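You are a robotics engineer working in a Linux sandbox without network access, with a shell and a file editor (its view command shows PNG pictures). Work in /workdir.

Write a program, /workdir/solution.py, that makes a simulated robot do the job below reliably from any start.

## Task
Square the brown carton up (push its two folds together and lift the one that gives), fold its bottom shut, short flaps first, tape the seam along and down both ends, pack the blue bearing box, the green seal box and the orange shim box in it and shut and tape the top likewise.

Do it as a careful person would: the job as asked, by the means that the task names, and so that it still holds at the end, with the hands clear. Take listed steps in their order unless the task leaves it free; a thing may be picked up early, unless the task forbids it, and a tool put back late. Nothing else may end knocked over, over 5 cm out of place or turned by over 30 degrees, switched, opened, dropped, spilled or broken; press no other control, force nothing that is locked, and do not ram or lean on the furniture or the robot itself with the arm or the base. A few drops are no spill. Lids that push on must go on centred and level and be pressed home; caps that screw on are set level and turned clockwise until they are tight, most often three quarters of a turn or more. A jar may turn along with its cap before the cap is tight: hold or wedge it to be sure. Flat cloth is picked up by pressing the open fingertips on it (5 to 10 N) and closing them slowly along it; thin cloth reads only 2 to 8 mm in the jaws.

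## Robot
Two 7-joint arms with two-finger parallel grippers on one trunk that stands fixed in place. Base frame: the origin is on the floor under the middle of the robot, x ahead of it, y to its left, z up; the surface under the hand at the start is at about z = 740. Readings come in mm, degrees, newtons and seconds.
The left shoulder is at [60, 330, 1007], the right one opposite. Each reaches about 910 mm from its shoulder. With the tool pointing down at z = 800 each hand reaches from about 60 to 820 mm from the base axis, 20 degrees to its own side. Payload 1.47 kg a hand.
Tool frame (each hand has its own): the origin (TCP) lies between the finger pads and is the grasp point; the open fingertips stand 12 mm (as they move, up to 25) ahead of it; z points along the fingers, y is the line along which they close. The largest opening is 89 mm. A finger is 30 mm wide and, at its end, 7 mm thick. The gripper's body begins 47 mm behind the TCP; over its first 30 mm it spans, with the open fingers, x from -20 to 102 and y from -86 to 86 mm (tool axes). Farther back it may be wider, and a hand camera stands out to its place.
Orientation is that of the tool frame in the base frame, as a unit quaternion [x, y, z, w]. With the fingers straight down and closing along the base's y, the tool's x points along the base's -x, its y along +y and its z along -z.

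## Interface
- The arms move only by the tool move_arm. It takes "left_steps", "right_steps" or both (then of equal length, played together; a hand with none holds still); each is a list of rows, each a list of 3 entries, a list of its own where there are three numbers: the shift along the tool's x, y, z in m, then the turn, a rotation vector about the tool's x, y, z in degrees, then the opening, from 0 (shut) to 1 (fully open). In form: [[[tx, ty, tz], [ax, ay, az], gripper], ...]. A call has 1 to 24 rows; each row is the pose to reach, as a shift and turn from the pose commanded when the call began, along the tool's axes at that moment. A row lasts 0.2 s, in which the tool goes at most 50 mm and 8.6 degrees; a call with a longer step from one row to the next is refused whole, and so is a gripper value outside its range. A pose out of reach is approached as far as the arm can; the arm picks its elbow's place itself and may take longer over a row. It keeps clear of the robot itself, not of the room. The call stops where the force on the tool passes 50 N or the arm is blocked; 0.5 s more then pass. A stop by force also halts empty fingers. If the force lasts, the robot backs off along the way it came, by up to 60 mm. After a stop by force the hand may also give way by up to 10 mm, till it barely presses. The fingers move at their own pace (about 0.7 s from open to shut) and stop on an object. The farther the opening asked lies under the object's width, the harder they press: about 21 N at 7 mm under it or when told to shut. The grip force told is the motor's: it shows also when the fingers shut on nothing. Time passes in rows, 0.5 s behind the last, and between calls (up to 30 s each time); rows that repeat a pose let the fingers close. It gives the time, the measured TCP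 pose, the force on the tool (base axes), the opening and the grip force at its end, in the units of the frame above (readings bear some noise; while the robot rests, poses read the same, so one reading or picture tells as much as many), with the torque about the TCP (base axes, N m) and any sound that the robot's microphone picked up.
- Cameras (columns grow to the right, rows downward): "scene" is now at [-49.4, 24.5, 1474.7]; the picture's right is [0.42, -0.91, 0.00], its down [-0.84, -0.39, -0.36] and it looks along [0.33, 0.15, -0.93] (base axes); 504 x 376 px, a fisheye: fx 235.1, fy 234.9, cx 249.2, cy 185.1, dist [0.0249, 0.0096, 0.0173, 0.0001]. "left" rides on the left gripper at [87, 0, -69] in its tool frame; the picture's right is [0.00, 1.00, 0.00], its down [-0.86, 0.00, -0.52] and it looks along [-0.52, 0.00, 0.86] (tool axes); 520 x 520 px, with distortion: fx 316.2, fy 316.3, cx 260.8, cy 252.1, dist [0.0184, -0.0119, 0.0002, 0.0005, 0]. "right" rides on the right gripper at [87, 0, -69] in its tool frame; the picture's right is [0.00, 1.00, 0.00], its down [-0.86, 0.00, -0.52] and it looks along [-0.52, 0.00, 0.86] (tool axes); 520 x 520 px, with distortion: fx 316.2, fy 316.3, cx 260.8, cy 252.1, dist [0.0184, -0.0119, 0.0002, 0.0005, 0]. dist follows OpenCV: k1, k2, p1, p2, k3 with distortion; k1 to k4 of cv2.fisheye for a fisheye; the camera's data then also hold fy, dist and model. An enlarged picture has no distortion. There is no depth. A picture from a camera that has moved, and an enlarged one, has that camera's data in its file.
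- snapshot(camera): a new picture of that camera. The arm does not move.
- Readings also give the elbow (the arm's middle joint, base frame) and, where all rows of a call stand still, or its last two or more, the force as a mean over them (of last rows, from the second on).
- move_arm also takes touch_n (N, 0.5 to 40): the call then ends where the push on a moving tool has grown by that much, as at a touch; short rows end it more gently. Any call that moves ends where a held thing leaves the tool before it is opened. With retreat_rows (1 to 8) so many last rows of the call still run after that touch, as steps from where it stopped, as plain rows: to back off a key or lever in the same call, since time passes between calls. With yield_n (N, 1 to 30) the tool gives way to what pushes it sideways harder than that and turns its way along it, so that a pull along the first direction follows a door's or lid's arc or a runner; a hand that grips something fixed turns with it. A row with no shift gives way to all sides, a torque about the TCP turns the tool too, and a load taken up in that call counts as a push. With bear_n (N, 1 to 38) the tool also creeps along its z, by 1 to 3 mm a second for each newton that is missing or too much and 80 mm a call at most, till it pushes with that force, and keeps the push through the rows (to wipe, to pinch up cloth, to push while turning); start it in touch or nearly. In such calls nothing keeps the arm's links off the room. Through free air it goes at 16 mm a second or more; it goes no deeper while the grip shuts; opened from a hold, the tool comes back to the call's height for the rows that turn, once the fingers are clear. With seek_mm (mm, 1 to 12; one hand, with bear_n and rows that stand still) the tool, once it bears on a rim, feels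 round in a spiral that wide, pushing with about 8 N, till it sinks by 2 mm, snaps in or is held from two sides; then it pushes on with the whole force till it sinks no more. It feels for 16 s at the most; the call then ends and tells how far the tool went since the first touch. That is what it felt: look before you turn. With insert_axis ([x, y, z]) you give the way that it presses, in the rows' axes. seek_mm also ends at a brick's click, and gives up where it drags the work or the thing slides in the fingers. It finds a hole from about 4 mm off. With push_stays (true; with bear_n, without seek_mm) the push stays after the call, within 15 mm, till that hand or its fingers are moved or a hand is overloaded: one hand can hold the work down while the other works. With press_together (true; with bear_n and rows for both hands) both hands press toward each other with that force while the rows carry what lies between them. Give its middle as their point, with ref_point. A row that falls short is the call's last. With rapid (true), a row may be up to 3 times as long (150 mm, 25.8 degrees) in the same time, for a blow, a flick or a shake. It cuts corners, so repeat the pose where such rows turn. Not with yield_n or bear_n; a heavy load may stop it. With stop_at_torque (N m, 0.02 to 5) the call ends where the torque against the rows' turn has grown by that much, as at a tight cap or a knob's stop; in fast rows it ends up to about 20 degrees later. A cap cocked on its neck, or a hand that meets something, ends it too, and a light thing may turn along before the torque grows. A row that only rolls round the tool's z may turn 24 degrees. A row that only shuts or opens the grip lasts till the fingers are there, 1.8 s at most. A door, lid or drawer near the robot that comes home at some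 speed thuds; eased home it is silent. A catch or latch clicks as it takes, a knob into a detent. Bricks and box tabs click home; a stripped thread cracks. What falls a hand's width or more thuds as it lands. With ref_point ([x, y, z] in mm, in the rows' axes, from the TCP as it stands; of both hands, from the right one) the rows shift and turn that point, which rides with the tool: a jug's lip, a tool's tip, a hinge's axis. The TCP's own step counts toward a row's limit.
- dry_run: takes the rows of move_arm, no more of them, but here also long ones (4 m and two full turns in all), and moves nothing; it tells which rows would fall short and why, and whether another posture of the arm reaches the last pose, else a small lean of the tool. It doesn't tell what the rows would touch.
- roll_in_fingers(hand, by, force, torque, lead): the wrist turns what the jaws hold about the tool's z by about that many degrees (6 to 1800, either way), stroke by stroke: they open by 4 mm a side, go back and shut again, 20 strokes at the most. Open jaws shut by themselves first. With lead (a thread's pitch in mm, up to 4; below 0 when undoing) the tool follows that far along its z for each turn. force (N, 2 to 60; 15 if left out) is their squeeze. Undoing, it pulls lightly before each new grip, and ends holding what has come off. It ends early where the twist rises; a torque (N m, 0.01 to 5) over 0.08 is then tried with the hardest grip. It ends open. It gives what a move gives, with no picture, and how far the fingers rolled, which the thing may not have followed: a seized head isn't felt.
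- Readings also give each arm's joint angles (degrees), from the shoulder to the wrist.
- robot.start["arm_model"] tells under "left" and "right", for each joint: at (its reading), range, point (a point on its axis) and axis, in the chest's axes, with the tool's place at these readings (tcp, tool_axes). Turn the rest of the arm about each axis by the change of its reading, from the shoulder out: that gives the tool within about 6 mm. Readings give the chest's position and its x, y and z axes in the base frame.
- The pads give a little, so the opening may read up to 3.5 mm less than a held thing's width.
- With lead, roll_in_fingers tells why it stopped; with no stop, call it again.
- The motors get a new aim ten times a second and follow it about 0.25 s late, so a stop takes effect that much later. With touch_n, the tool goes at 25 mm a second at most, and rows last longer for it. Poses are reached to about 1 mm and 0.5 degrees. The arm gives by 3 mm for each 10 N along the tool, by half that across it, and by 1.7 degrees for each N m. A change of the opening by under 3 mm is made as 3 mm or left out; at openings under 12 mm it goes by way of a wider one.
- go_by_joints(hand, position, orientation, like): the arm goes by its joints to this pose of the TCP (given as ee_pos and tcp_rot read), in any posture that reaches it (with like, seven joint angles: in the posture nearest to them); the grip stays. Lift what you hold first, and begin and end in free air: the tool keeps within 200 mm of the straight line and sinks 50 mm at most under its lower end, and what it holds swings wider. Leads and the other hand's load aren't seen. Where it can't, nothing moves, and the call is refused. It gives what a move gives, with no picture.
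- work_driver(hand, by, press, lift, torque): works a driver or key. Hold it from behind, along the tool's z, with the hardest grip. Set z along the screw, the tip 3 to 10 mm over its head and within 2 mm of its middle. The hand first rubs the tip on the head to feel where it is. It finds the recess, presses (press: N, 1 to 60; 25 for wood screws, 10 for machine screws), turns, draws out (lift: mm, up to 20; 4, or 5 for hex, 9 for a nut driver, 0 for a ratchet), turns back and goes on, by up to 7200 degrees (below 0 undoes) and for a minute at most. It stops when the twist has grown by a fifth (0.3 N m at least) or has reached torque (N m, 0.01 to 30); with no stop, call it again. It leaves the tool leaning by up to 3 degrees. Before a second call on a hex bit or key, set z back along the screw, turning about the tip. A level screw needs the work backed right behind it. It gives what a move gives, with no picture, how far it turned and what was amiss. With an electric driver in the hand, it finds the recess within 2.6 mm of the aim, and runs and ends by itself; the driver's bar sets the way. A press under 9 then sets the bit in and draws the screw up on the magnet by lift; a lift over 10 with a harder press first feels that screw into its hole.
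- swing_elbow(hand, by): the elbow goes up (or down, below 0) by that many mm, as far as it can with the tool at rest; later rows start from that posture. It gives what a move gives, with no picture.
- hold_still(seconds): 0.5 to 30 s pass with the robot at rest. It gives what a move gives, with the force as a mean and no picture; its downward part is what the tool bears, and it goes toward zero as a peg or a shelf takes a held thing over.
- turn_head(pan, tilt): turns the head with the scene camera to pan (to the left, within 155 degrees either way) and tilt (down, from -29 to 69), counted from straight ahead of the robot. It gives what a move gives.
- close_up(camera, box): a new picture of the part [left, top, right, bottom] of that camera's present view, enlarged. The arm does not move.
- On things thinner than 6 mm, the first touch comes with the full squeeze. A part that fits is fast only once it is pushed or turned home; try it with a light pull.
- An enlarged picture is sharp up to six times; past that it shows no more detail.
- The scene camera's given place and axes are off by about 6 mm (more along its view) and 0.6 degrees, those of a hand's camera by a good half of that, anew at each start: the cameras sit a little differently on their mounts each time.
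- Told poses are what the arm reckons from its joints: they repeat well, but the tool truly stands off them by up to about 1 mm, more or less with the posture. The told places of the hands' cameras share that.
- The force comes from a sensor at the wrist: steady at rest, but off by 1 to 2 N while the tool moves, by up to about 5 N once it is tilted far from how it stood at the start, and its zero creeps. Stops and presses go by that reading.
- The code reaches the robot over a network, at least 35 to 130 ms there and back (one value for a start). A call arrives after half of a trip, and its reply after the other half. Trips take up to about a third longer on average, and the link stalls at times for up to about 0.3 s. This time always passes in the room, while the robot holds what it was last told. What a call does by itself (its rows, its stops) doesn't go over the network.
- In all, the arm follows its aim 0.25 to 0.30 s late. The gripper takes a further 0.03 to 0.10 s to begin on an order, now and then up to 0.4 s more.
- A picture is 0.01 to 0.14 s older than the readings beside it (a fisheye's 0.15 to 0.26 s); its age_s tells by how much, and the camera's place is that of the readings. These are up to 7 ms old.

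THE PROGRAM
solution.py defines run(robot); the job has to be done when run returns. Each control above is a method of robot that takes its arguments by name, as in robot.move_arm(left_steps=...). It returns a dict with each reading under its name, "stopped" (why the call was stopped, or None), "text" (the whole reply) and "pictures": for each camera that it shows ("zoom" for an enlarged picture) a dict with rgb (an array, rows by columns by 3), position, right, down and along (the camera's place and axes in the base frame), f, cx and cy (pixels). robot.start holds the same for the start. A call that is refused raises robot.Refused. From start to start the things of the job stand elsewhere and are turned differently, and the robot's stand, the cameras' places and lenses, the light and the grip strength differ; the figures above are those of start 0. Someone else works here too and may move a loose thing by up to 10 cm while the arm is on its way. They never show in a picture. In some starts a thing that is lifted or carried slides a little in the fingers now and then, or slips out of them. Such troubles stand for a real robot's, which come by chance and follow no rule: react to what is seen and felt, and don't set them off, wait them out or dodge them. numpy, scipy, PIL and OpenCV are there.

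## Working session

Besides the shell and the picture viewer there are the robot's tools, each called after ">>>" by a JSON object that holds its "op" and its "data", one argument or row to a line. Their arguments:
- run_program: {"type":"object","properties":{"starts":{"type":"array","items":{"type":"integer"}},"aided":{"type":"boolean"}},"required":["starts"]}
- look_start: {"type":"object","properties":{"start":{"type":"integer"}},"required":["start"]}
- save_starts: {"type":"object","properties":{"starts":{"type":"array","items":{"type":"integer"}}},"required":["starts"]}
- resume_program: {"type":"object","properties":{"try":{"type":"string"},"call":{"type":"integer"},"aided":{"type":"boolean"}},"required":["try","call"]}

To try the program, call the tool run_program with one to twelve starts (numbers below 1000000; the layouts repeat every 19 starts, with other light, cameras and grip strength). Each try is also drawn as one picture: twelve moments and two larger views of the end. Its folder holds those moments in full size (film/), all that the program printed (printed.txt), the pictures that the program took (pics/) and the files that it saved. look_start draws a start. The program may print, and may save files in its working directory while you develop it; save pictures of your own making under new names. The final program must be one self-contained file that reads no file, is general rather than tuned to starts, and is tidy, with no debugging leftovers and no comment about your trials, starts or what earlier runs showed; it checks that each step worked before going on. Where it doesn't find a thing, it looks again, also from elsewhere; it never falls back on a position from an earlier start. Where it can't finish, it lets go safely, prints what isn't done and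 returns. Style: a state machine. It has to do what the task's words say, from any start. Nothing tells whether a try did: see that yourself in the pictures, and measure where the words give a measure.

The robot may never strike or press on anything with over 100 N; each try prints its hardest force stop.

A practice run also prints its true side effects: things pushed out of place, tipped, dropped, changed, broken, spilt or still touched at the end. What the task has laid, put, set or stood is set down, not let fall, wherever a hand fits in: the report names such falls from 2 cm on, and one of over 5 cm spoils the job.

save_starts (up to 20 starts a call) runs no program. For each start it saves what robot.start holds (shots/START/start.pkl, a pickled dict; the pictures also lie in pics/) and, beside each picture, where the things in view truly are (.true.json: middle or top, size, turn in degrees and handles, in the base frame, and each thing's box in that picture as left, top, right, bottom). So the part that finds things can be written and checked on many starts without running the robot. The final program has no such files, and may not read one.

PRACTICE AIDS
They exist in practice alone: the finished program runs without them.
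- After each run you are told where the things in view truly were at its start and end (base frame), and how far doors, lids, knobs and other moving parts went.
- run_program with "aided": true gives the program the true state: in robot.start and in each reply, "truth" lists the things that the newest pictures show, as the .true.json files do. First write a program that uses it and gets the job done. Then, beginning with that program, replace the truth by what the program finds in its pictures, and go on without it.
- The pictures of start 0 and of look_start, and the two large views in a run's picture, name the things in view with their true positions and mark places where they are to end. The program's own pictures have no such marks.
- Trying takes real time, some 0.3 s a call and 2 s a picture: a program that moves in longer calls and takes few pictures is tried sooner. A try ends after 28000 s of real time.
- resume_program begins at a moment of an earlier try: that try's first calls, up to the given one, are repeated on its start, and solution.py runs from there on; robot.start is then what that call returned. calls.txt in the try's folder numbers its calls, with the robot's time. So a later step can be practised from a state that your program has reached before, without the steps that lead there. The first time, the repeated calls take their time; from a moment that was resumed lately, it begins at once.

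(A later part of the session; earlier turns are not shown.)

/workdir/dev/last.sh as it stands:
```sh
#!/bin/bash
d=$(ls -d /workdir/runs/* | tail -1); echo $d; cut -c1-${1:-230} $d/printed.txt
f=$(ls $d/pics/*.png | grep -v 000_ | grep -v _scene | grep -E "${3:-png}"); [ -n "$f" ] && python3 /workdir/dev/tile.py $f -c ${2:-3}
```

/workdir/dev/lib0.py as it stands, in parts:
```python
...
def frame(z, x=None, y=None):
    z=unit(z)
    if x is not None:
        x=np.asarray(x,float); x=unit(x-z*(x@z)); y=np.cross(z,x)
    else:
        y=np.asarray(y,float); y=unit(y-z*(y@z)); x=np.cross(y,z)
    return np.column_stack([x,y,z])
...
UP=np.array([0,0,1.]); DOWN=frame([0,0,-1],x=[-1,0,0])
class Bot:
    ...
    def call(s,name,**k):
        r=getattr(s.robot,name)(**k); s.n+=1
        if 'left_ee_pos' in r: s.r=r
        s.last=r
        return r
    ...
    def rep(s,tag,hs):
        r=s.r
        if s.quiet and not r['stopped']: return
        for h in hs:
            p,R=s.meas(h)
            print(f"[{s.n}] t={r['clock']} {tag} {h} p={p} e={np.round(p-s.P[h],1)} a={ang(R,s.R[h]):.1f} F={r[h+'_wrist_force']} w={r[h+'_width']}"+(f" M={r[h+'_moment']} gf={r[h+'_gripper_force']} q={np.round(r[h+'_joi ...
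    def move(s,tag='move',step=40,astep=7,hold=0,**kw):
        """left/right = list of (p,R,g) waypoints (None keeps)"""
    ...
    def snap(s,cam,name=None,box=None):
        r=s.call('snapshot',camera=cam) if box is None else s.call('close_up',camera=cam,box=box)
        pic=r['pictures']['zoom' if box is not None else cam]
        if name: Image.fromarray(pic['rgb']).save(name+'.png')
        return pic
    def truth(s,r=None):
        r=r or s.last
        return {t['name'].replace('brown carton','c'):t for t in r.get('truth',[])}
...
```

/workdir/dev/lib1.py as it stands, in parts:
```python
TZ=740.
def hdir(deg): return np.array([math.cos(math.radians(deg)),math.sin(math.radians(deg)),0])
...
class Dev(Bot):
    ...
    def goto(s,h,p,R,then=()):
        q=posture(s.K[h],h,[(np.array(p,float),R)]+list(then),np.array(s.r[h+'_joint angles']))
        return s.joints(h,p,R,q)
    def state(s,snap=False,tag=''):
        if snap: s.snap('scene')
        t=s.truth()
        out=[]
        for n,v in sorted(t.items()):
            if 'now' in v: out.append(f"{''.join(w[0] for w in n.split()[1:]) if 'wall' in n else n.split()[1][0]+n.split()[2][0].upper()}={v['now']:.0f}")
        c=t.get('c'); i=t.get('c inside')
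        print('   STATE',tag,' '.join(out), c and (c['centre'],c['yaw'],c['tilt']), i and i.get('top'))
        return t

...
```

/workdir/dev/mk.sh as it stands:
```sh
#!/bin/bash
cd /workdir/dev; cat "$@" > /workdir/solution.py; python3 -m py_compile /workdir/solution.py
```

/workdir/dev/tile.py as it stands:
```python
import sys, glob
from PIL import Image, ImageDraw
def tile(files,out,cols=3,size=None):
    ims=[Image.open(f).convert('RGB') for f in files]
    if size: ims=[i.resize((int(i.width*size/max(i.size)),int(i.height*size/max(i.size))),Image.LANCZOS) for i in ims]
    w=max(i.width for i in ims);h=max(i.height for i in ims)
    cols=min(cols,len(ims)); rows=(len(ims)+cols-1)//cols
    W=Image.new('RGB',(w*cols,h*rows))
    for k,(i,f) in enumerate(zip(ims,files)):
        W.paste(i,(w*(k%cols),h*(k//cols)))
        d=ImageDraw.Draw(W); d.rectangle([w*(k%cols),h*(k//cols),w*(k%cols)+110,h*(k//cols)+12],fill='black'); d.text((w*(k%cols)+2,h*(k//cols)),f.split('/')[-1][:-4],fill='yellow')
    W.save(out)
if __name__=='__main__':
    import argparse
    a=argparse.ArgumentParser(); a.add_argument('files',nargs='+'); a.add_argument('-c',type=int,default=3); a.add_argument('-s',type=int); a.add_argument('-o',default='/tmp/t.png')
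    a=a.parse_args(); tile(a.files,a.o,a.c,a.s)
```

View /tmp/t.png

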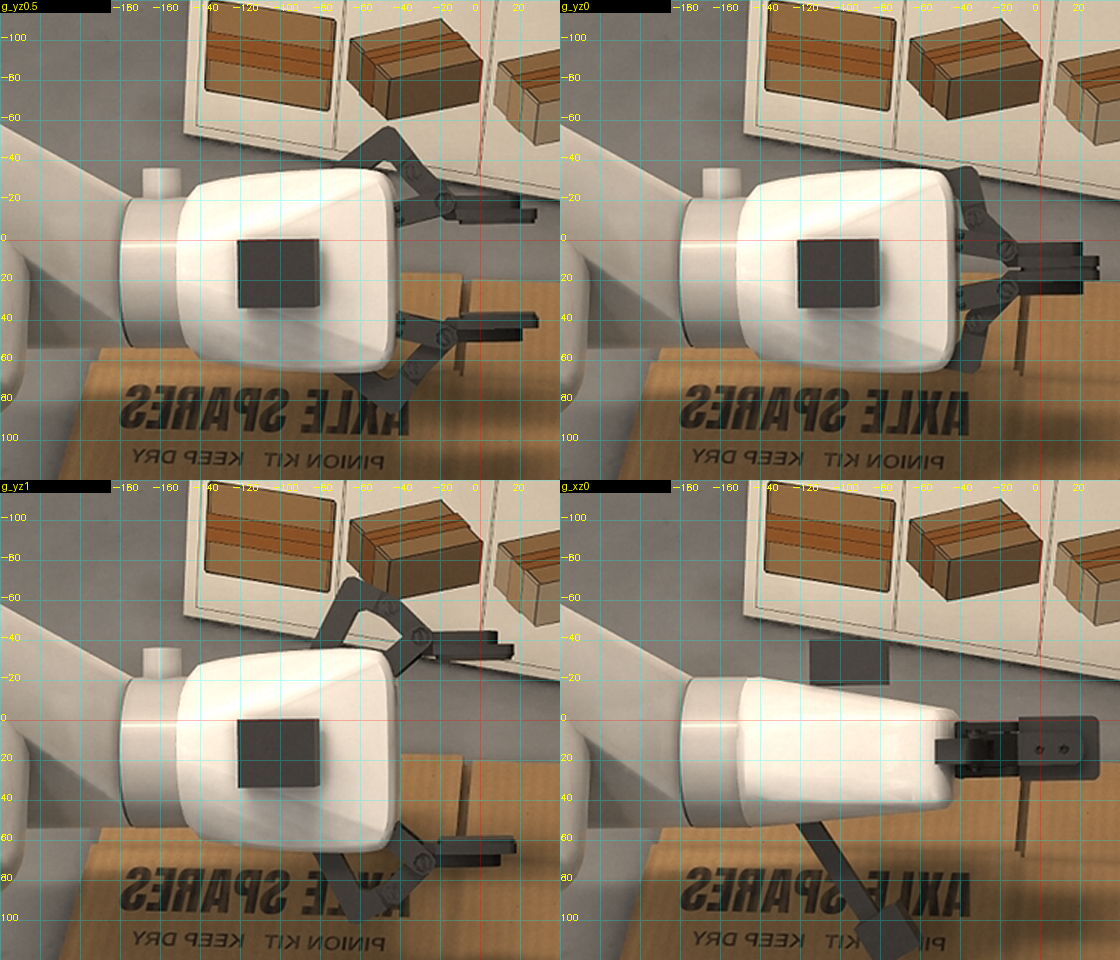

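View /tmp/t2.png

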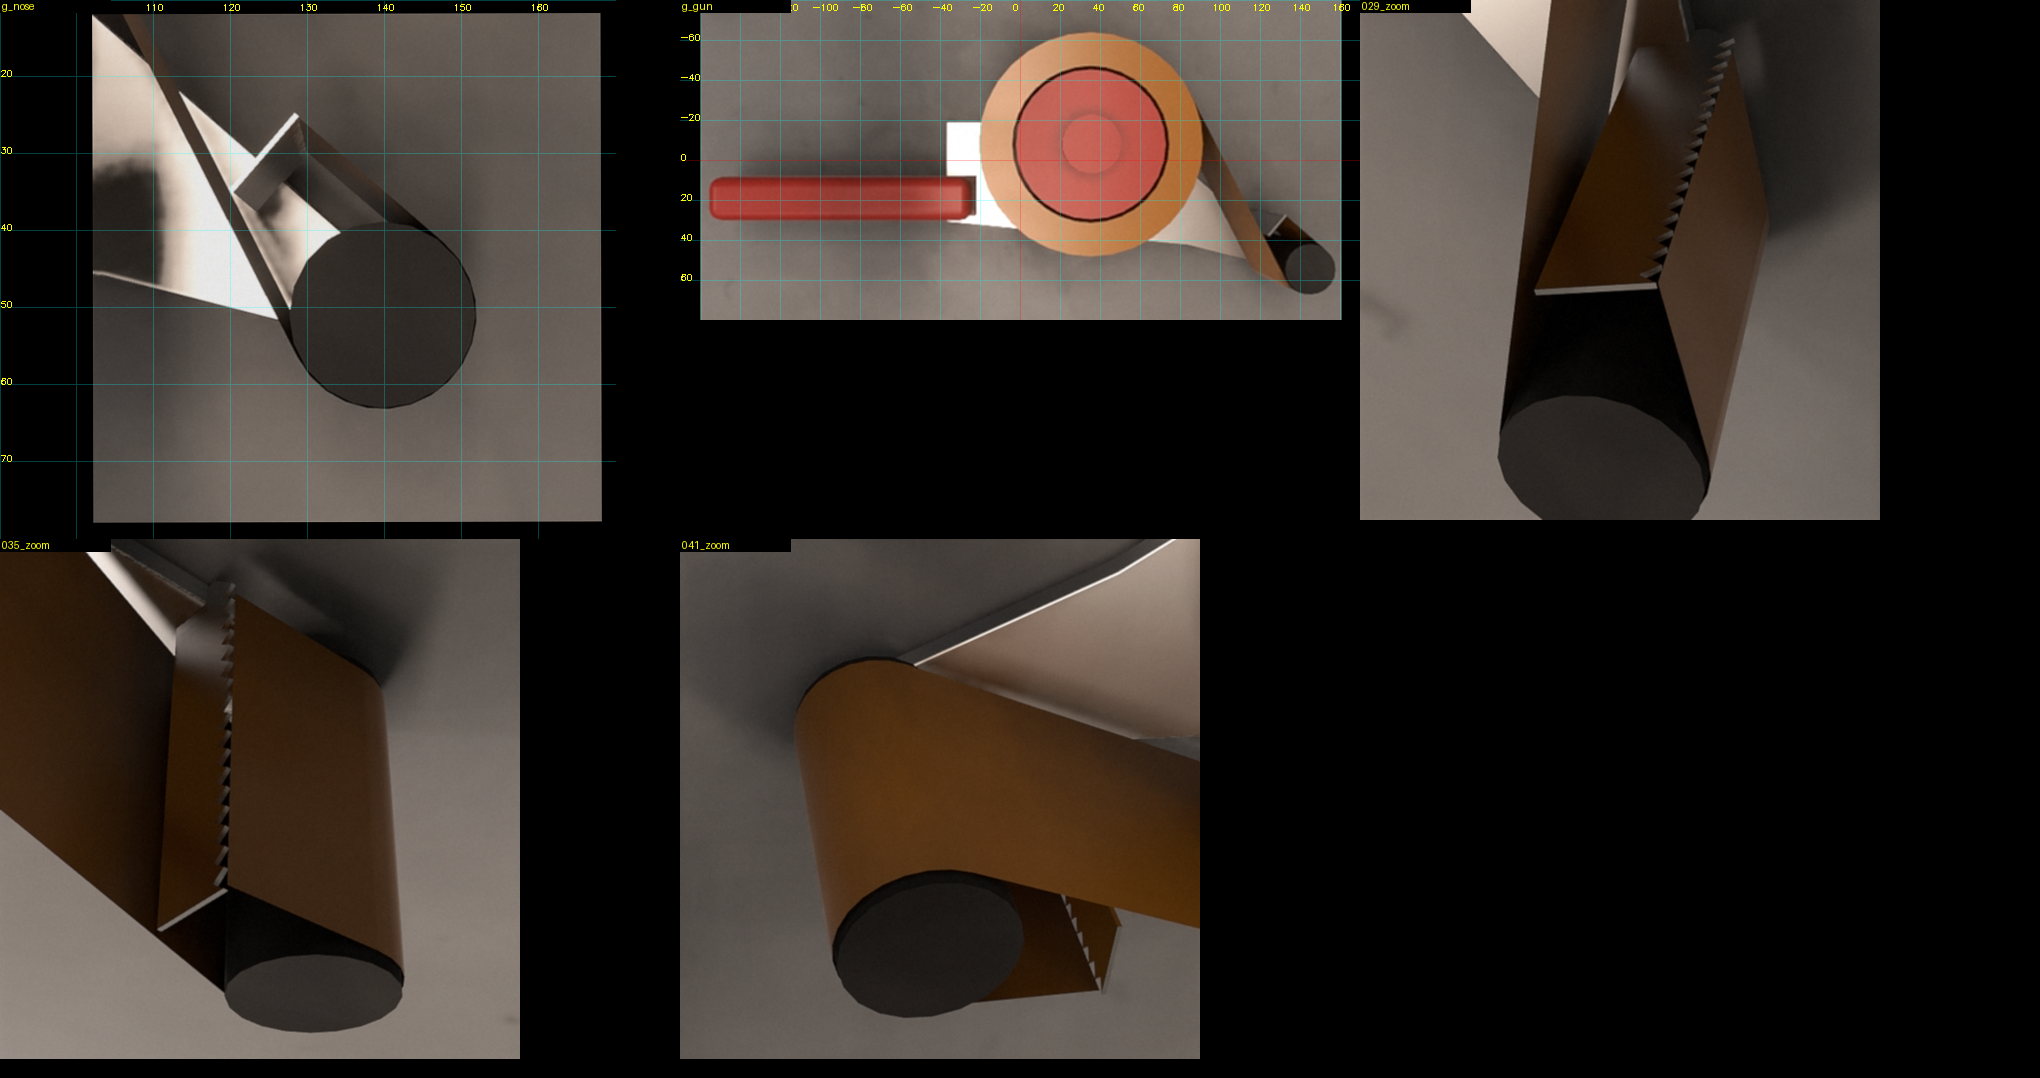

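```bash
cd /workdir/dev; cat >> lib1.py <<'EOF'
def lean(d,deg): return d*math.sin(math.radians(deg))-UP*math.cos(math.radians(deg))
def sind(a): return math.sin(math.radians(a))
def cosd(a): return math.cos(math.radians(a))
TIP=24
def tip(t,R,g=None): return (t-R[:,2]*TIP,R,g)
EOF
cat > e2.py <<'EOF'
def run(robot):
    b=Dev(robot); b.quiet=True
    b.call('turn_head',pan=0,tilt=50)
    c=np.array([520,-17,TZ]); u=hdir(-88); v=np.cross(UP,u)
    RL=frame(lean(u,8),x=-v); RR=frame(lean(-u,8),x=-v)
    fl=c-u*110; fr=c+u*260
    tl=fl-u*14+UP*1.3; tr=fr+u*14+UP*8.5
    pl=tl-RL[:,2]*TIP; pr=tr-RR[:,2]*TIP
    b.goto('left',pl+UP*120,RL,[(pl,RL),(pl,frame(lean(u,40),x=-v))])
    b.goto('right',pr+UP*120,RR,[(pr,RR),(pr-u*200+UP*140,RR)])
    b.move(left=[(None,None,0)],right=[(None,None,0)],hold=3)
    b.move(left=[(pl+UP*15,)],right=[(pr+UP*15,)])
    b.move(left=[(pl,)],right=[(pr,)],step=4)
    b.state(True)
    b.move('squeeze',left=[(pl+u*19,)],right=[(pr-u*19,)],step=3,hold=2)
    def pose(th,ll):
        sq=12*np.interp(th,[15,45],[1,0])
        RL=frame(lean(u,ll),x=-v)
        l=tl+u*(7+sq)+UP*7*(sind(ll)-0.14)-RL[:,2]*TIP
        r=pr-u*(7+sq)+u*150*(cosd(th)-cosd(2))+UP*(150*(sind(th)-sind(2))-np.interp(th,[30,90],[0,3]))
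        return dict(left=[(l,RL)],right=[(r,RR)])
    for th,ll in [(8,8),(15,8),(25,8),(35,15),(45,22),(60,35),(75,42),(90,45)]:
        b.move(f'arc{th}',step=5 if th<20 else 10,astep=3,**pose(th,ll))
    b.state(tag='90')
    b.move(step=10,right=pose(75,45)['right']+pose(60,45)['right']+pose(45,45)['right']+pose(30,45)['right']+[(pose(30,45)['right'][0][0]+u*20,)])
    b.move(left=[(b.P['left']-u*30+UP*30,),(b.P['left']-u*30+UP*150,)])
    t=b.state(tag='relaxed')['c']; c=np.array(t['centre']); c[2]=TZ; u=hdir(t['yaw']); v=np.cross(UP,u)
    Rp=frame(lean(v,28),x=-v); pin=c-v*106+UP*10
    b.goto('left',tip(pin-v*60+UP*120,Rp)[0],Rp)
    b.move(left=[tip(pin-v*40+UP*30,Rp),tip(pin+UP*10,Rp)])
    b.quiet=False
    b.move('pin',left=[tip(pin-UP*10,Rp)],touch_n=10,step=3)
    b.move('pin',left=[(b.P['left']-UP*3,)],hold=2)
    b.state(); b.snap('scene',box=[180,130,360,260])
    piv=c+u*110+UP*3
    def at(th,off=0):
        r=np.interp(th,[30,90,120],[148,146,135])
        return tip(piv+r*(u*cosd(th)+UP*sind(th))+(9+off)*(u*sind(th)-UP*cosd(th))*(1 if th>60 else 0)+u*(7+off)*(0 if th>60 else 1),RR)
    cur=30
    for top in (90,110,130,150):
        b.quiet=True
        b.move(right=[at(a) for a in range(cur,top+1,10)],step=15,hold=3)
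        b.rep(f'push{top}',['right']); b.state()
        if top==150: b.snap('scene',box=[180,130,360,260])
        for a in range(top-20,29,-20):
            b.move(right=[at(a+10),at(a)],step=15,hold=3); b.rep(f'  back{a}',['right'])
            cur=a
            if np.linalg.norm(b.r['right_wrist_force'])<0.5 or b.truth()['c left wall']['now']>a+6: break
        b.state(tag='rest')
    b.call('hold_still',seconds=10); b.state()
    b.snap('scene',box=[180,130,360,260])
EOF
./mk.sh lib0.py kin.py cam.py model.py lib1.py e2.py
```

```text
(no output)
```

>>> {"op": "run_program", "data": {
  "starts": [14],
  "aided": true
}}

```text
start 14: the program ran to its end; ended at 81 s after 34 calls; force stops 0; side effects: sp carton front bottom is still touched; picture: runs/010_start14/film.png
truly, at the start (base frame, mm): brown carton middle [520.0, -17.0, 742.0], turned -88.0 degrees; blue bearing box middle [411.0, 273.0, 758.0], turned 81.0 degrees; brown carton inside top [478.0, -19.0, 818.0], turned -88.0 degrees; green seal box middle [598.0, 271.0, 750.0], turned 84.0 degrees; orange shim box middle [378.0, 175.0, 752.0], turned 175.0 degrees; brown carton back wall middle [526.0, -167.0, 751.0], turned to 178.0 degrees (shut 90.0, open 0.0); brown carton back top flap middle [612.0, -164.0, 751.0], turned to 0.0 degrees (shut 90.0, open 0.0); brown carton back bottom flap middle [440.0, -171.0, 751.0], turned to 0.0 degrees (shut 90.0, open 0.0); brown carton front top flap middle [606.0, -14.0, 742.0], turned to 0.0 degrees (shut 90.0, open 0.0); brown carton left wall middle [518.0, 18.0, 748.0], turned to 2.0 degrees (shut 90.0, open 0.0); brown carton front bottom flap middle [433.0, -21.0, 742.0], turned to 0.0 degrees (shut 90.0, open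 0.0); brown carton left top flap middle [601.0, 21.0, 748.0], turned to 0.0 degrees (shut 90.0, open 0.0); brown carton left bottom flap middle [436.0, 14.0, 748.0], turned to 0.0 degrees (shut 90.0, open 0.0); carton leaflet middle [822.0, -24.0, 873.0], turned -75.0 degrees; red tape gun middle [534.0, -492.0, 769.0], turned 1.0 degrees
truly, at the end (base frame, mm): brown carton middle [531.0, 0.0, 742.0], turned -88.0 degrees; blue bearing box middle [411.0, 273.0, 758.0], turned 81.0 degrees; brown carton inside top [489.0, -1.0, 819.0], turned -88.0 degrees; green seal box middle [598.0, 271.0, 750.0], turned 84.0 degrees; orange shim box middle [378.0, 175.0, 752.0], turned 175.0 degrees; brown carton front bottom flap middle [444.0, -3.0, 742.0], turned to -0.1 degrees (shut 90.0, open 0.0); brown carton left bottom flap middle [447.0, 42.0, 781.0], turned to 0.2 degrees (shut 90.0, open 0.0); brown carton back wall middle [536.0, -131.0, 817.0], turned to 151.4 degrees (shut 90.0, open 0.0); brown carton back bottom flap middle [450.0, -135.0, 817.0], turned to 1.1 degrees (shut 90.0, open 0.0); brown carton left wall middle [529.0, 45.0, 781.0], turned to 28.6 degrees (shut 90.0, open 0.0); brown carton back top flap middle [622.0, -128.0, 817.0], turned to 0.0 degrees (shut 90.0, open 0.0); brown carton left top flap middle [611.0, 49.0, 781.0], turned to 0.0 degrees (shut 90.0, open 0.0); brown carton right bottom flap middle [456.0, -180.0, 778.0], turned to -0.6 degrees (shut 90.0, open 0.0); brown carton front top flap middle [617.0, 4.0, 742.0], turned to 0.0 degrees (shut 90.0, open 0.0); carton leaflet middle [822.0, -24.0, 873.0], turned -75.0 degrees
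truly, parts that move: brown carton back wall turns from 90 (shut) to 0 (open) degrees: 178 at the start, 89.3 to 178 on the way, 151.4 at the end; brown carton back top flap turns from 90 (shut) to 0 (open) degrees: 0 at the start, 0 to 0 on the way, 0 at the end; brown carton back bottom flap turns from 90 (shut) to 0 (open) degrees: 0 at the start, 0 to 1.2 on the way, 1.1 at the end; brown carton front top flap turns from 90 (shut) to 0 (open) degrees: 0 at the start, 0 to 0 on the way, 0 at the end; brown carton left wall turns from 90 (shut) to 0 (open) degrees: 2 at the start, 2 to 90.7 on the way, 28.6 at the end; brown carton front bottom flap turns from 90 (shut) to 0 (open) degrees: 0 at the start, -0.1 to 0 on the way, -0.1 at the end; brown carton left top flap turns from 90 (shut) to 0 (open) degrees: 0 at the start, 0 to 0 on the way, 0 at the end; brown carton left bottom flap turns from 90 (shut) to 0 (open) degrees: 0 at the start, 0 to 0.2 on the way, 0.2 at the end
   STATE  bB=0 bT=0 bw=178 fB=0 fT=0 lB=0 lT=0 lw=2 ([520.0, -17.0, 742.0], -88.0, 0) [478.0, -19.0, 818.0]
   STATE 90 bB=0 bT=0 bw=89 fB=0 fT=0 lB=0 lT=0 lw=91 ([520.0, -16.0, 745.0], -87.0, 2) [478.0, -20.0, 822.0]
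   STATE relaxed bB=0 bT=0 bw=149 fB=0 fT=0 lB=0 lT=0 lw=31 ([520.0, -13.0, 742.0], -88.0, 0) [478.0, -15.0, 818.0]
[21] t=47.8 pin left p=[402.8 -17.3 770.2] e=[-0.  -0.2  9. ] a=0.3 F=[0.2, 0.4, 0.6] w=0.0 row 7 (left hand): touch
[22] t=49.0 pin left p=[403.2 -17.3 770. ] e=[0.4 0.  2.8] a=0.1 F=[-0.6, 2.0, 6.2] w=0.0 
   STATE  bB=0 bT=0 bw=151 fB=-0 fT=0 lB=0 lT=0 lw=29 ([528.0, -14.0, 742.0], -90.0, 0) [486.0, -15.0, 819.0]
   STATE  bB=1 bT=0 bw=149 fB=-0 fT=0 lB=0 lT=0 lw=31 rB=-1 ([531.0, 0.0, 742.0], -88.0, 0) [489.0, -1.0, 819.0]
   STATE rest bB=1 bT=0 bw=149 fB=-0 fT=0 lB=0 lT=0 lw=31 rB=-1 ([531.0, 0.0, 742.0], -88.0, 0) [489.0, -1.0, 819.0]
   STATE  bB=1 bT=0 bw=149 fB=-0 fT=0 lB=0 lT=0 lw=31 rB=-1 ([531.0, 0.0, 742.0], -88.0, 0) [489.0, -1.0, 819.0]
   STATE rest bB=1 bT=0 bw=149 fB=-0 fT=0 lB=0 lT=0 lw=31 rB=-1 ([531.0, 0.0, 742.0], -88.0, 0) [489.0, -1.0, 819.0]
   STATE  bB=1 bT=0 bw=149 fB=-0 fT=0 lB=0 lT=0 lw=31 rB=-1 ([531.0, 0.0, 742.0], -88.0, 0) [489.0, -1.0, 819.0]
   STATE rest bB=1 bT=0 bw=149 fB=-0 fT=0 lB=0 lT=0 lw=31 rB=-1 ([531.0, 0.0, 742.0], -88.0, 0) [489.0, -1.0, 819.0]
   STATE  bB=1 bT=0 bw=151 fB=-0 fT=0 lB=0 lT=0 lw=29 rB=-1 ([531.0, 0.0, 742.0], -88.0, 0) [489.0, -1.0, 819.0]
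   STATE rest bB=1 bT=0 bw=151 fB=-0 fT=0 lB=0 lT=0 lw=29 rB=-1 ([531.0, 0.0, 742.0], -88.0, 0) [489.0, -1.0, 819.0]
   STATE  bB=1 bT=0 bw=151 fB=-0 fT=0 lB=0 lT=0 lw=29 rB=-1 ([531.0, 0.0, 742.0], -88.0, 0) [489.0, -1.0, 819.0]
```

```bash
/workdir/dev/last.sh 200 3 zoom | head -8
```

```text
/workdir/runs/010_start14
   STATE  bB=0 bT=0 bw=178 fB=0 fT=0 lB=0 lT=0 lw=2 ([520.0, -17.0, 742.0], -88.0, 0) [478.0, -19.0, 818.0]
   STATE 90 bB=0 bT=0 bw=89 fB=0 fT=0 lB=0 lT=0 lw=91 ([520.0, -16.0, 745.0], -87.0, 2) [478.0, -20.0, 822.0]
   STATE relaxed bB=0 bT=0 bw=149 fB=0 fT=0 lB=0 lT=0 lw=31 ([520.0, -13.0, 742.0], -88.0, 0) [478.0, -15.0, 818.0]
[21] t=47.8 pin left p=[402.8 -17.3 770.2] e=[-0.  -0.2  9. ] a=0.3 F=[0.2, 0.4, 0.6] w=0.0 row 7 (left hand): touch
[22] t=49.0 pin left p=[403.2 -17.3 770. ] e=[0.4 0.  2.8] a=0.1 F=[-0.6, 2.0, 6.2] w=0.0 
   STATE  bB=0 bT=0 bw=151 fB=-0 fT=0 lB=0 lT=0 lw=29 ([528.0, -14.0, 742.0], -90.0, 0) [486.0, -15.0, 819.0]
   STATE  bB=1 bT=0 bw=149 fB=-0 fT=0 lB=0 lT=0 lw=31 rB=-1 ([531.0, 0.0, 742.0], -88.0, 0) [489.0, -1.0, 819.0]
```

View /tmp/t.png

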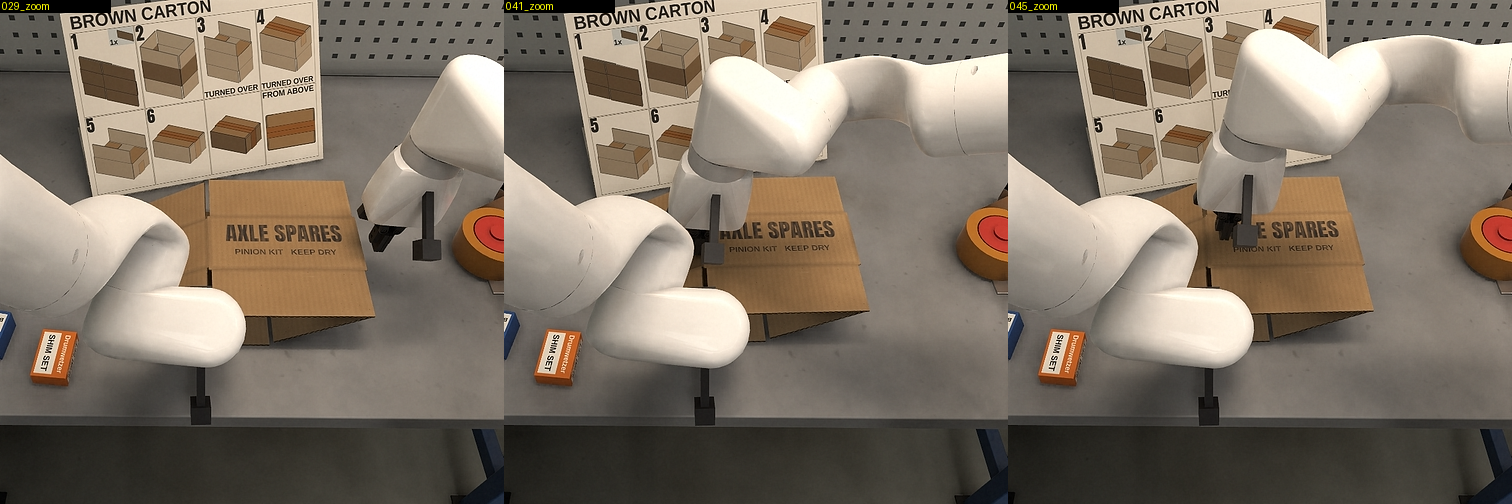

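```bash
cd /workdir/dev; cat > sq.py <<'EOF'
def square(b,c,u,tops=(130,),verbose=True):
    v=np.cross(UP,u)
    RL=frame(lean(u,8),x=-v); RR=frame(lean(-u,8),x=-v)
    P=c+u*110+UP*3
    def pose(th,al,sq,drop=0):
        be=th-al
        A=P+220*(-u*cosd(al)+UP*sind(al)); B=P+150*(u*cosd(be)+UP*sind(be))
        ll=max(8,be-40); lr=max(8,al-40)
        RL=frame(lean(u,ll),x=-v); RR=frame(lean(-u,lr),x=-v)
        k=np.interp(th,[20,70],[0,1])
        nl=-u*sind(be)+UP*cosd(be); nr=u*sind(be)-UP*cosd(be); w=u*cosd(be)+UP*sind(be)
        cl=A+(1-k)*(-UP*0.8)+k*(nl*3+w*6); cr=B+(1-k)*UP*1.2+k*(nr*3-w*5)
        l=cl-(u*cosd(ll)+UP*sind(ll))*6+u*sq; r=cr-(-u*cosd(lr)+UP*sind(lr))*6-u*sq
        return tip(l,RL),tip(r,RR)
    l,r=pose(2,0,-8)
    b.goto('left',l[0]+UP*120,RL,[l[:2],pose(130,45,0)[0][:2]])
    b.goto('right',r[0]+UP*120,RR,[r[:2],pose(130,45,0)[1][:2]])
    b.move(left=[(None,None,0)],right=[(None,None,0)],hold=3)
    b.move(left=[(l[0]+UP*15,)],right=[(r[0]+UP*15,)])
    b.move(left=[l],right=[r],step=4)
    b.state(True)
    def go(seq,**k):
        ps=[pose(*s) for s in seq]
        b.move(left=[p[0] for p in ps],right=[p[1] for p in ps],**k)
    go([(2,0,11)],step=3,hold=2)
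    go([(5,0,11),(8,0,11),(12,0,11),(16,0,11),(20,0,9)],step=5)
    go([(25,0,6),(30,0,4),(35,0,3),(40,0,2)],step=7)
    AL=lambda th:np.interp(th,[40,90,130,150],[0,25,48,62])
    cur=40
    for top in tops:
        for th in range(cur+10,top+1,10):
            go([(th,AL(th),2)],step=12,astep=4,hold=3 if verbose else 0)
            if verbose: print(th,AL(th),b.r['left_wrist_force'],b.r['right_wrist_force'],end=''); b.state()
        b.snap('scene',box=[180,110,360,260])
        for th in range(top-10,39,-10):
            go([(th,AL(th),2)],step=12,astep=4,hold=3 if verbose else 0)
            if verbose: print(th,AL(th),b.r['left_wrist_force'],b.r['right_wrist_force'],end=''); b.state()
            cur=th
            if abs(b.r['right_wrist_force'][1])<0.6: break
EOF
cat > e2.py <<'EOF'
def run(robot):
    b=Dev(robot); b.quiet=True
    b.call('turn_head',pan=0,tilt=50)
    square(b,np.array([520,-17,TZ]),hdir(-88),(130,))
    b.move(left=[(b.P['left']+[0,40,0],)],right=[(b.P['right']-[0,40,0],)],step=8)
    b.call('hold_still',seconds=5); b.state()
    b.snap('scene',box=[180,110,360,260])
EOF
sed -i "s/print('   STATE',tag,' '.join(out), c and (c\['centre'\],c\['yaw'\],c\['tilt'\]), i and i.get('top'))/print('  S',tag,' '.join(o for o in out if not o.endswith(('=0','=-0')) and not o.startswith(('bw','rw'))), c and ([int(x) for x in c['centre']],c['yaw'],c['tilt']))/" lib1.py
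./mk.sh lib0.py kin.py cam.py model.py lib1.py sq.py e2.py
```

```text
(no output)
```

>>> {"op": "run_program", "data": {
  "starts": [14],
  "aided": true
}}

```text
start 14: the program ran to its end; ended at 60 s after 30 calls; force stops 0; side effects: none; picture: runs/011_start14/film.png
truly, at the start (base frame, mm): brown carton middle [520.0, -17.0, 742.0], turned -88.0 degrees; blue bearing box middle [411.0, 273.0, 758.0], turned 81.0 degrees; brown carton inside top [478.0, -19.0, 818.0], turned -88.0 degrees; green seal box middle [598.0, 271.0, 750.0], turned 84.0 degrees; orange shim box middle [378.0, 175.0, 752.0], turned 175.0 degrees; brown carton back wall middle [526.0, -167.0, 751.0], turned to 178.0 degrees (shut 90.0, open 0.0); brown carton back top flap middle [612.0, -164.0, 751.0], turned to 0.0 degrees (shut 90.0, open 0.0); brown carton back bottom flap middle [440.0, -171.0, 751.0], turned to 0.0 degrees (shut 90.0, open 0.0); brown carton front top flap middle [606.0, -14.0, 742.0], turned to 0.0 degrees (shut 90.0, open 0.0); brown carton left wall middle [518.0, 18.0, 748.0], turned to 2.0 degrees (shut 90.0, open 0.0); brown carton front bottom flap middle [433.0, -21.0, 742.0], turned to 0.0 degrees (shut 90.0, open 0.0); brown carton left top flap middle [601.0, 21.0, 748.0], turned to 0.0 degrees (shut 90.0, open 0.0); brown carton left bottom flap middle [436.0, 14.0, 748.0], turned to 0.0 degrees (shut 90.0, open 0.0); carton leaflet middle [822.0, -24.0, 873.0], turned -75.0 degrees; red tape gun middle [534.0, -492.0, 769.0], turned 1.0 degrees
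truly, at the end (base frame, mm): brown carton middle [520.0, -12.0, 742.0], turned -88.0 degrees; blue bearing box middle [411.0, 273.0, 758.0], turned 81.0 degrees; green seal box middle [598.0, 271.0, 750.0], turned 84.0 degrees; orange shim box middle [378.0, 175.0, 752.0], turned 175.0 degrees; brown carton left wall middle [518.0, 51.0, 802.0], turned to 49.8 degrees (shut 90.0, open 0.0); brown carton left top flap middle [600.0, 54.0, 802.0], turned to 0.0 degrees (shut 90.0, open 0.0); brown carton left bottom flap middle [435.0, 48.0, 802.0], turned to 0.0 degrees (shut 90.0, open 0.0); brown carton right wall middle [527.0, -172.0, 800.0], turned to 49.8 degrees (shut 90.0, open 0.0); brown carton right bottom flap middle [444.0, -175.0, 800.0], turned to -0.0 degrees (shut 90.0, open 0.0); brown carton right top flap middle [609.0, -168.0, 800.0], turned to -0.0 degrees (shut 90.0, open 0.0); brown carton back wall middle [524.0, -108.0, 860.0], turned to 130.2 degrees (shut 90.0, open 0.0); brown carton back bottom flap middle [438.0, -112.0, 860.0], turned to 0.0 degrees (shut 90.0, open 0.0); brown carton front top flap middle [607.0, -9.0, 742.0], turned to 0.0 degrees (shut 90.0, open 0.0); brown carton front bottom flap middle [434.0, -15.0, 742.0], turned to 0.0 degrees (shut 90.0, open 0.0); brown carton back top flap middle [610.0, -105.0, 860.0], turned to 0.0 degrees (shut 90.0, open 0.0); red tape gun middle [534.0, -492.0, 769.0], turned 1.0 degrees
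truly, parts that move: brown carton back wall turns from 90 (shut) to 0 (open) degrees: 178 at the start, 48 to 178 on the way, 130.2 at the end; brown carton back top flap turns from 90 (shut) to 0 (open) degrees: 0 at the start, 0 to 0 on the way, 0 at the end; brown carton back bottom flap turns from 90 (shut) to 0 (open) degrees: 0 at the start, 0 to 0 on the way, 0 at the end; brown carton front top flap turns from 90 (shut) to 0 (open) degrees: 0 at the start, 0 to 0 on the way, 0 at the end; brown carton left wall turns from 90 (shut) to 0 (open) degrees: 2 at the start, 2 to 132 on the way, 49.8 at the end; brown carton front bottom flap turns from 90 (shut) to 0 (open) degrees: 0 at the start, 0 to 0 on the way, 0 at the end; brown carton left top flap turns from 90 (shut) to 0 (open) degrees: 0 at the start, 0 to 0 on the way, 0 at the end; brown carton left bottom flap turns from 90 (shut) to 0 (open) degrees: 0 at the start, 0 to 0 on the way, 0 at the end
  S  lw=2 ([520, -17, 742], -88.0, 0)
50 5.0 [-0.6, 6.2, -1.3] [-0.4, -6.9, 3.4]  S  lw=49 ([520, -18, 752], -87.0, 5)
60 10.0 [-0.7, 6.6, -0.3] [-0.7, -8.4, 6.1]  S  lw=59 ([521, -19, 762], -87.0, 11)
70 15.0 [-0.3, 5.5, -0.5] [0.5, -7.1, 6.1]  S  lw=70 ([521, -21, 772], -87.0, 16)
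80 20.0 [-0.4, 4.4, -0.5] [-0.1, -6.7, 7.2]  S  lw=80 ([521, -23, 782], -88.0, 21)
90 25.0 [0.1, 3.8, -0.8] [0.3, -5.4, 7.0]  S  lw=91 ([521, -27, 791], -87.0, 27)
100 30.75 [-0.4, 2.5, -0.6] [0.0, -4.8, 7.1]  S  lw=101 ([521, -32, 801], -87.0, 33)
110 36.5 [-0.2, 1.1, -1.7] [0.5, -3.7, 8.6]  S  lw=112 ([521, -39, 810], -87.0, 38)
120 42.25 [0.2, 2.2, -0.6] [-0.8, -3.2, 8.1]  S  lw=121 ([522, -44, 817], -87.0, 43)
130 48.0 [-0.3, 0.9, -1.1] [0.0, -2.1, 6.3]  S  lw=132 ([522, -52, 824], -87.0, 49)
120 42.25 [-0.4, 2.0, 0.1] [0.5, -2.1, 5.8]  S  lw=122 ([522, -44, 817], -87.0, 43)
110 36.5 [-0.2, 2.6, 0.6] [0.3, -2.5, 5.8]  S  lw=112 ([522, -37, 808], -88.0, 38)
100 30.75 [-0.4, 4.6, 1.3] [-0.1, -2.6, 5.5]  S  lw=102 ([522, -31, 799], -88.0, 32)
90 25.0 [-0.2, 4.9, 0.8] [0.7, -2.8, 5.5]  S  lw=91 ([522, -25, 789], -88.0, 26)
80 20.0 [-0.4, 5.8, 1.1] [1.0, -3.7, 6.1]  S  lw=81 ([522, -22, 780], -88.0, 21)
70 15.0 [-0.3, 5.5, 0.8] [0.7, -4.0, 5.3]  S  lw=71 ([522, -19, 771], -88.0, 15)
60 10.0 [0.0, 0.0, -0.1] [-0.1, 0.2, 0.9]  S  lw=50 ([520, -12, 742], -88.0, 0)
  S  lw=50 ([520, -12, 742], -88.0, 0)
```

```bash
/workdir/dev/last.sh 200 3 zoom | head -1
```

```text
/workdir/runs/011_start14
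```

View /tmp/t.png

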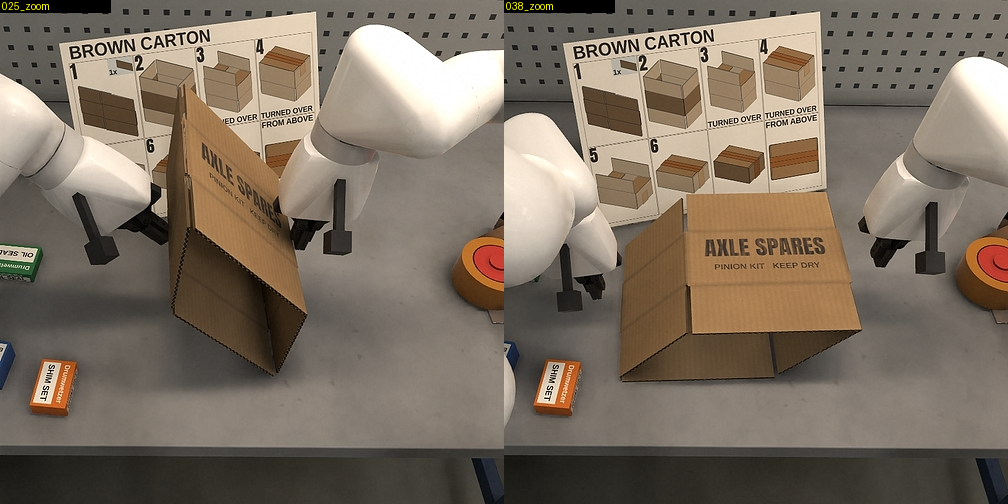

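```bash
cd /workdir/dev; cat >> lib1.py <<'EOF'
def tipz(g): return 24.3-54.4+math.sqrt(55**2-(g*44.45-8.2)**2)
def corner(c,R,g,side=-1): return (c-R[:,2]*tipz(g)-R[:,0]*15*side,R,g)
EOF
cat > sq.py <<'EOF'
def square(b,c,u,tops=(130,),verbose=True):
    v=np.cross(UP,u); G=0.55
    P=c+u*110+UP*3
    def pose(th,al,sq,drop=0):
        be=th-al
        A=P+220*(-u*cosd(al)+UP*sind(al)); B=P+150*(u*cosd(be)+UP*sind(be))
        ll=max(6,be-55); lr=max(6,al-55)
        RL=frame(lean(u,ll),x=-u); RR=frame(lean(-u,lr),x=u)
        k=np.interp(th,[20,70],[0,1])
        nl=-u*sind(be)+UP*cosd(be); nr=u*sind(be)-UP*cosd(be); w=u*cosd(be)+UP*sind(be)
        cl=A+(1-k)*(-UP*0.9)+k*(-u*3-UP*3); cr=B+(1-k)*UP*0.0+k*(u*3-UP*6)
        return corner(cl+u*sq,RL,G),corner(cr-u*sq,RR,G)
    l,r=pose(2,0,-8)
    b.goto('left',l[0]+UP*120,l[1],[l[:2],pose(170,85,0)[0][:2]])
    b.goto('right',r[0]+UP*120,r[1],[r[:2],pose(170,85,0)[1][:2]])
    b.move(left=[(l[0]+UP*15,None,G)],right=[(r[0]+UP*15,None,G)])
    b.move(left=[l],right=[r],step=4)
    b.state(True)
    def go(seq,**k):
        ps=[pose(*s) for s in seq]
        b.move(left=[p[0] for p in ps],right=[p[1] for p in ps],**k)
    def say(*a):
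        if verbose: print(*a,b.r['left_wrist_force'],b.r['right_wrist_force'],end=''); b.state()
    say('down')
    go([(2,0,11)],step=3,hold=2); say('sq')
    go([(5,0,11),(8,0,11),(12,0,11),(16,0,11),(20,0,9)],step=5); say(20)
    go([(25,0,6),(30,0,4),(35,0,3),(40,0,2)],step=7); say(40)
    if b.truth()['c left wall']['now']<20: return
    AL=lambda th:np.interp(th,[40,90,130,176],[0,25,50,86])
    cur=40
    for top in tops:
        for th in list(range(cur+15,top,15))+[top]:
            go([(th-7,AL(th-7),2),(th,AL(th),2)],step=12,astep=4,hold=3 if verbose else 0); say(th)
        b.snap('scene',box=[180,90,360,260])
        AL=lambda th:np.interp(th,[100,130,176],[0,40,86])
        for th in range(top-15,39,-15):
            go([(th+7,AL(th+7),2),(th,AL(th),2)],step=12,astep=4,hold=3 if verbose else 0); say(th)
            cur=th
            if abs(b.r['right_wrist_force'][1])<0.3 and th<100: break
EOF
sed -i 's/(130,))/(175,))/' e2.py
./mk.sh lib0.py kin.py cam.py model.py lib1.py sq.py e2.py
```

```text
(no output)
```

>>> {"op": "run_program", "data": {
  "starts": [14],
  "aided": true
}}

```text
start 14: the program ran to its end; ended at 66 s after 29 calls; force stops 0; side effects: none; picture: runs/012_start14/film.png
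truly, at the start (base frame, mm): brown carton middle [520.0, -17.0, 742.0], turned -88.0 degrees; blue bearing box middle [411.0, 273.0, 758.0], turned 81.0 degrees; brown carton inside top [478.0, -19.0, 818.0], turned -88.0 degrees; green seal box middle [598.0, 271.0, 750.0], turned 84.0 degrees; orange shim box middle [378.0, 175.0, 752.0], turned 175.0 degrees; brown carton back wall middle [526.0, -167.0, 751.0], turned to 178.0 degrees (shut 90.0, open 0.0); brown carton back top flap middle [612.0, -164.0, 751.0], turned to 0.0 degrees (shut 90.0, open 0.0); brown carton back bottom flap middle [440.0, -171.0, 751.0], turned to 0.0 degrees (shut 90.0, open 0.0); brown carton front top flap middle [606.0, -14.0, 742.0], turned to 0.0 degrees (shut 90.0, open 0.0); brown carton left wall middle [518.0, 18.0, 748.0], turned to 2.0 degrees (shut 90.0, open 0.0); brown carton front bottom flap middle [433.0, -21.0, 742.0], turned to 0.0 degrees (shut 90.0, open 0.0); brown carton left top flap middle [601.0, 21.0, 748.0], turned to 0.0 degrees (shut 90.0, open 0.0); brown carton left bottom flap middle [436.0, 14.0, 748.0], turned to 0.0 degrees (shut 90.0, open 0.0); carton leaflet middle [822.0, -24.0, 873.0], turned -75.0 degrees; red tape gun middle [534.0, -492.0, 769.0], turned 1.0 degrees
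truly, at the end (base frame, mm): brown carton middle [513.0, -27.0, 742.0], turned -88.0 degrees; blue bearing box middle [411.0, 273.0, 758.0], turned 81.0 degrees; green seal box middle [598.0, 271.0, 750.0], turned 84.0 degrees; orange shim box middle [378.0, 175.0, 752.0], turned 175.0 degrees; brown carton left wall middle [510.0, 78.0, 819.0], turned to 85.3 degrees (shut 90.0, open 0.0); brown carton left top flap middle [592.0, 81.0, 819.0], turned to 0.1 degrees (shut 90.0, open 0.0); brown carton right wall middle [517.0, -145.0, 818.0], turned to 85.3 degrees (shut 90.0, open 0.0); brown carton left bottom flap middle [428.0, 76.0, 819.0], turned to 0.0 degrees (shut 90.0, open 0.0); brown carton right top flap middle [599.0, -144.0, 818.0], turned to -1.4 degrees (shut 90.0, open 0.0); brown carton right bottom flap middle [435.0, -148.0, 818.0], turned to -0.0 degrees (shut 90.0, open 0.0); brown carton front top flap middle [600.0, -25.0, 743.0], turned to 1.2 degrees (shut 90.0, open 0.0); brown carton back wall middle [514.0, -39.0, 895.0], turned to 94.7 degrees (shut 90.0, open 0.0); brown carton front bottom flap middle [427.0, -30.0, 742.0], turned to 0.1 degrees (shut 90.0, open 0.0); brown carton back top flap middle [600.0, -37.0, 895.0], turned to 0.0 degrees (shut 90.0, open 0.0); brown carton back bottom flap middle [427.0, -42.0, 895.0], turned to 0.0 degrees (shut 90.0, open 0.0); red tape gun middle [534.0, -492.0, 769.0], turned 1.0 degrees
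truly, parts that move: brown carton back wall turns from 90 (shut) to 0 (open) degrees: 178 at the start, 44.9 to 178 on the way, 94.7 at the end; brown carton back top flap turns from 90 (shut) to 0 (open) degrees: 0 at the start, 0 to 0 on the way, 0 at the end; brown carton back bottom flap turns from 90 (shut) to 0 (open) degrees: 0 at the start, 0 to 0 on the way, 0 at the end; brown carton front top flap turns from 90 (shut) to 0 (open) degrees: 0 at the start, 0 to 5.3 on the way, 1.2 at the end; brown carton left wall turns from 90 (shut) to 0 (open) degrees: 2 at the start, 2 to 135.1 on the way, 85.3 at the end; brown carton front bottom flap turns from 90 (shut) to 0 (open) degrees: 0 at the start, 0 to 0.1 on the way, 0.1 at the end; brown carton left top flap turns from 90 (shut) to 0 (open) degrees: 0 at the start, 0 to 0.1 on the way, 0.1 at the end; brown carton left bottom flap turns from 90 (shut) to 0 (open) degrees: 0 at the start, 0 to 0 on the way, 0 at the end
  S  lw=2 ([520, -17, 742], -88.0, 0)
down [-0.7, 0.5, 2.2] [0.2, -0.2, 0.4]  S  lw=2 ([520, -17, 742], -88.0, 0)
sq [-2.1, 16.3, 6.1] [-0.8, -14.5, 2.1]  S  lw=2 ([520, -17, 742], -88.0, 0)
20 [-1.7, 13.8, 5.5] [-0.2, -12.2, 2.0]  S  lw=20 ([520, -17, 742], -88.0, 0)
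40 [-0.1, 3.1, 4.0] [-0.1, -5.7, 1.9]  S  lw=39 ([520, -18, 742], -88.0, 0)
55 [0.1, 4.1, -1.2] [-0.7, -4.7, 2.1]  S  lw=52 ([519, -16, 754], -88.0, 7)
70 [0.5, 5.2, -0.4] [-1.4, -6.0, 4.7]  S  lw=66 ([519, -18, 768], -87.0, 14)
85 [-0.3, 5.4, 0.3] [-0.8, -5.2, 5.4]  S  lw=82 ([520, -23, 782], -88.0, 22)
100 [0.7, 4.0, 0.4] [-1.5, -4.8, 7.2]  S  lw=98 ([520, -31, 798], -88.0, 31)
115 [0.3, 3.0, 0.5] [-1.6, -3.7, 8.1]  S  lw=114 ([521, -42, 812], -87.0, 40)
130 [0.5, 2.9, 1.1] [-1.5, -3.0, 7.8]  S  lw=130 ([522, -55, 825], -87.0, 50)
145 [-1.2, 18.1, 3.8] [0.6, -21.1, 0.1]  S  lw=135 ([525, -62, 838], -89.0, 62)
160 [0.1, 29.1, 22.0] [-0.3, -29.3, -23.9]  S  lw=135 ([525, -50, 865], -150.0, 85)
175 [5.4, 31.2, 19.6] [-5.7, -31.3, -20.8]  S  fT=5 lw=135 ([512, -42, 903], 115.0, 102)
160 [6.0, 14.8, 3.8] [-6.1, -15.5, -5.7]  S  fT=5 lw=135 rT=-2 ([504, -26, 877], -128.0, 85)
145 [1.8, 9.0, 1.7] [-1.2, -9.4, -3.3]  S  fT=1 lw=135 rT=-2 ([511, -34, 839], -86.0, 63)
[22] t=48.5 move left p=[517.2  67.7 890.7] e=[ 0.2  0.1 -0.5] a=0.1 F=[-0.1, 1.2, -1.4] w=49.2 row 8 (left hand): the held thing left the tool
[22] t=48.5 move right p=[ 524.7 -145.3  907.8] e=[ 0.2 -0.1  0. ] a=0.1 F=[0.8, -0.9, -0.2] w=48.8 row 8 (left hand): the held thing left the tool
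130 [-0.1, 1.2, -1.4] [0.8, -0.9, -0.2]  S  fT=1 lw=131 rT=-1 ([513, -41, 812], -88.0, 40)
115 [-0.4, 0.2, -1.5] [0.3, -0.7, 0.3]  S  fT=1 lw=116 rT=-1 ([512, -25, 778], -88.0, 19)
100 [-15.4, 5.6, 44.8] [-0.1, 0.1, 0.3]  S  fT=1 lw=105 rT=-1 ([513, -26, 742], -88.0, 0)
85 [-6.1, -2.4, 26.7] [0.1, 0.3, -0.1]  S  fT=1 lw=92 rT=-1 ([513, -26, 742], -88.0, 0)
70 [-1.2, -6.2, 12.5] [0.5, 0.1, 0.4]  S  fT=1 lw=85 rT=-1 ([513, -27, 742], -88.0, 0)
[27] t=60.8 move left p=[517.6 114.6 766.4] e=[  2.2 -39.6   8.6] a=0.8 F=[-0.2, 0.2, -0.4] w=50.0 row 3 (left hand): the held thing left the tool
[27] t=60.8 move right p=[ 527.1 -205.9  898.7] e=[ 0.8 30.6 -0. ] a=0.1 F=[0.2, -0.3, 0.1] w=48.8 row 3 (left hand): the held thing left the tool
  S  fT=1 lw=85 rT=-1 ([513, -27, 742], -88.0, 0)
```

```bash
/workdir/dev/last.sh 200 3 zoom | head -1
```

```text
/workdir/runs/012_start14
```

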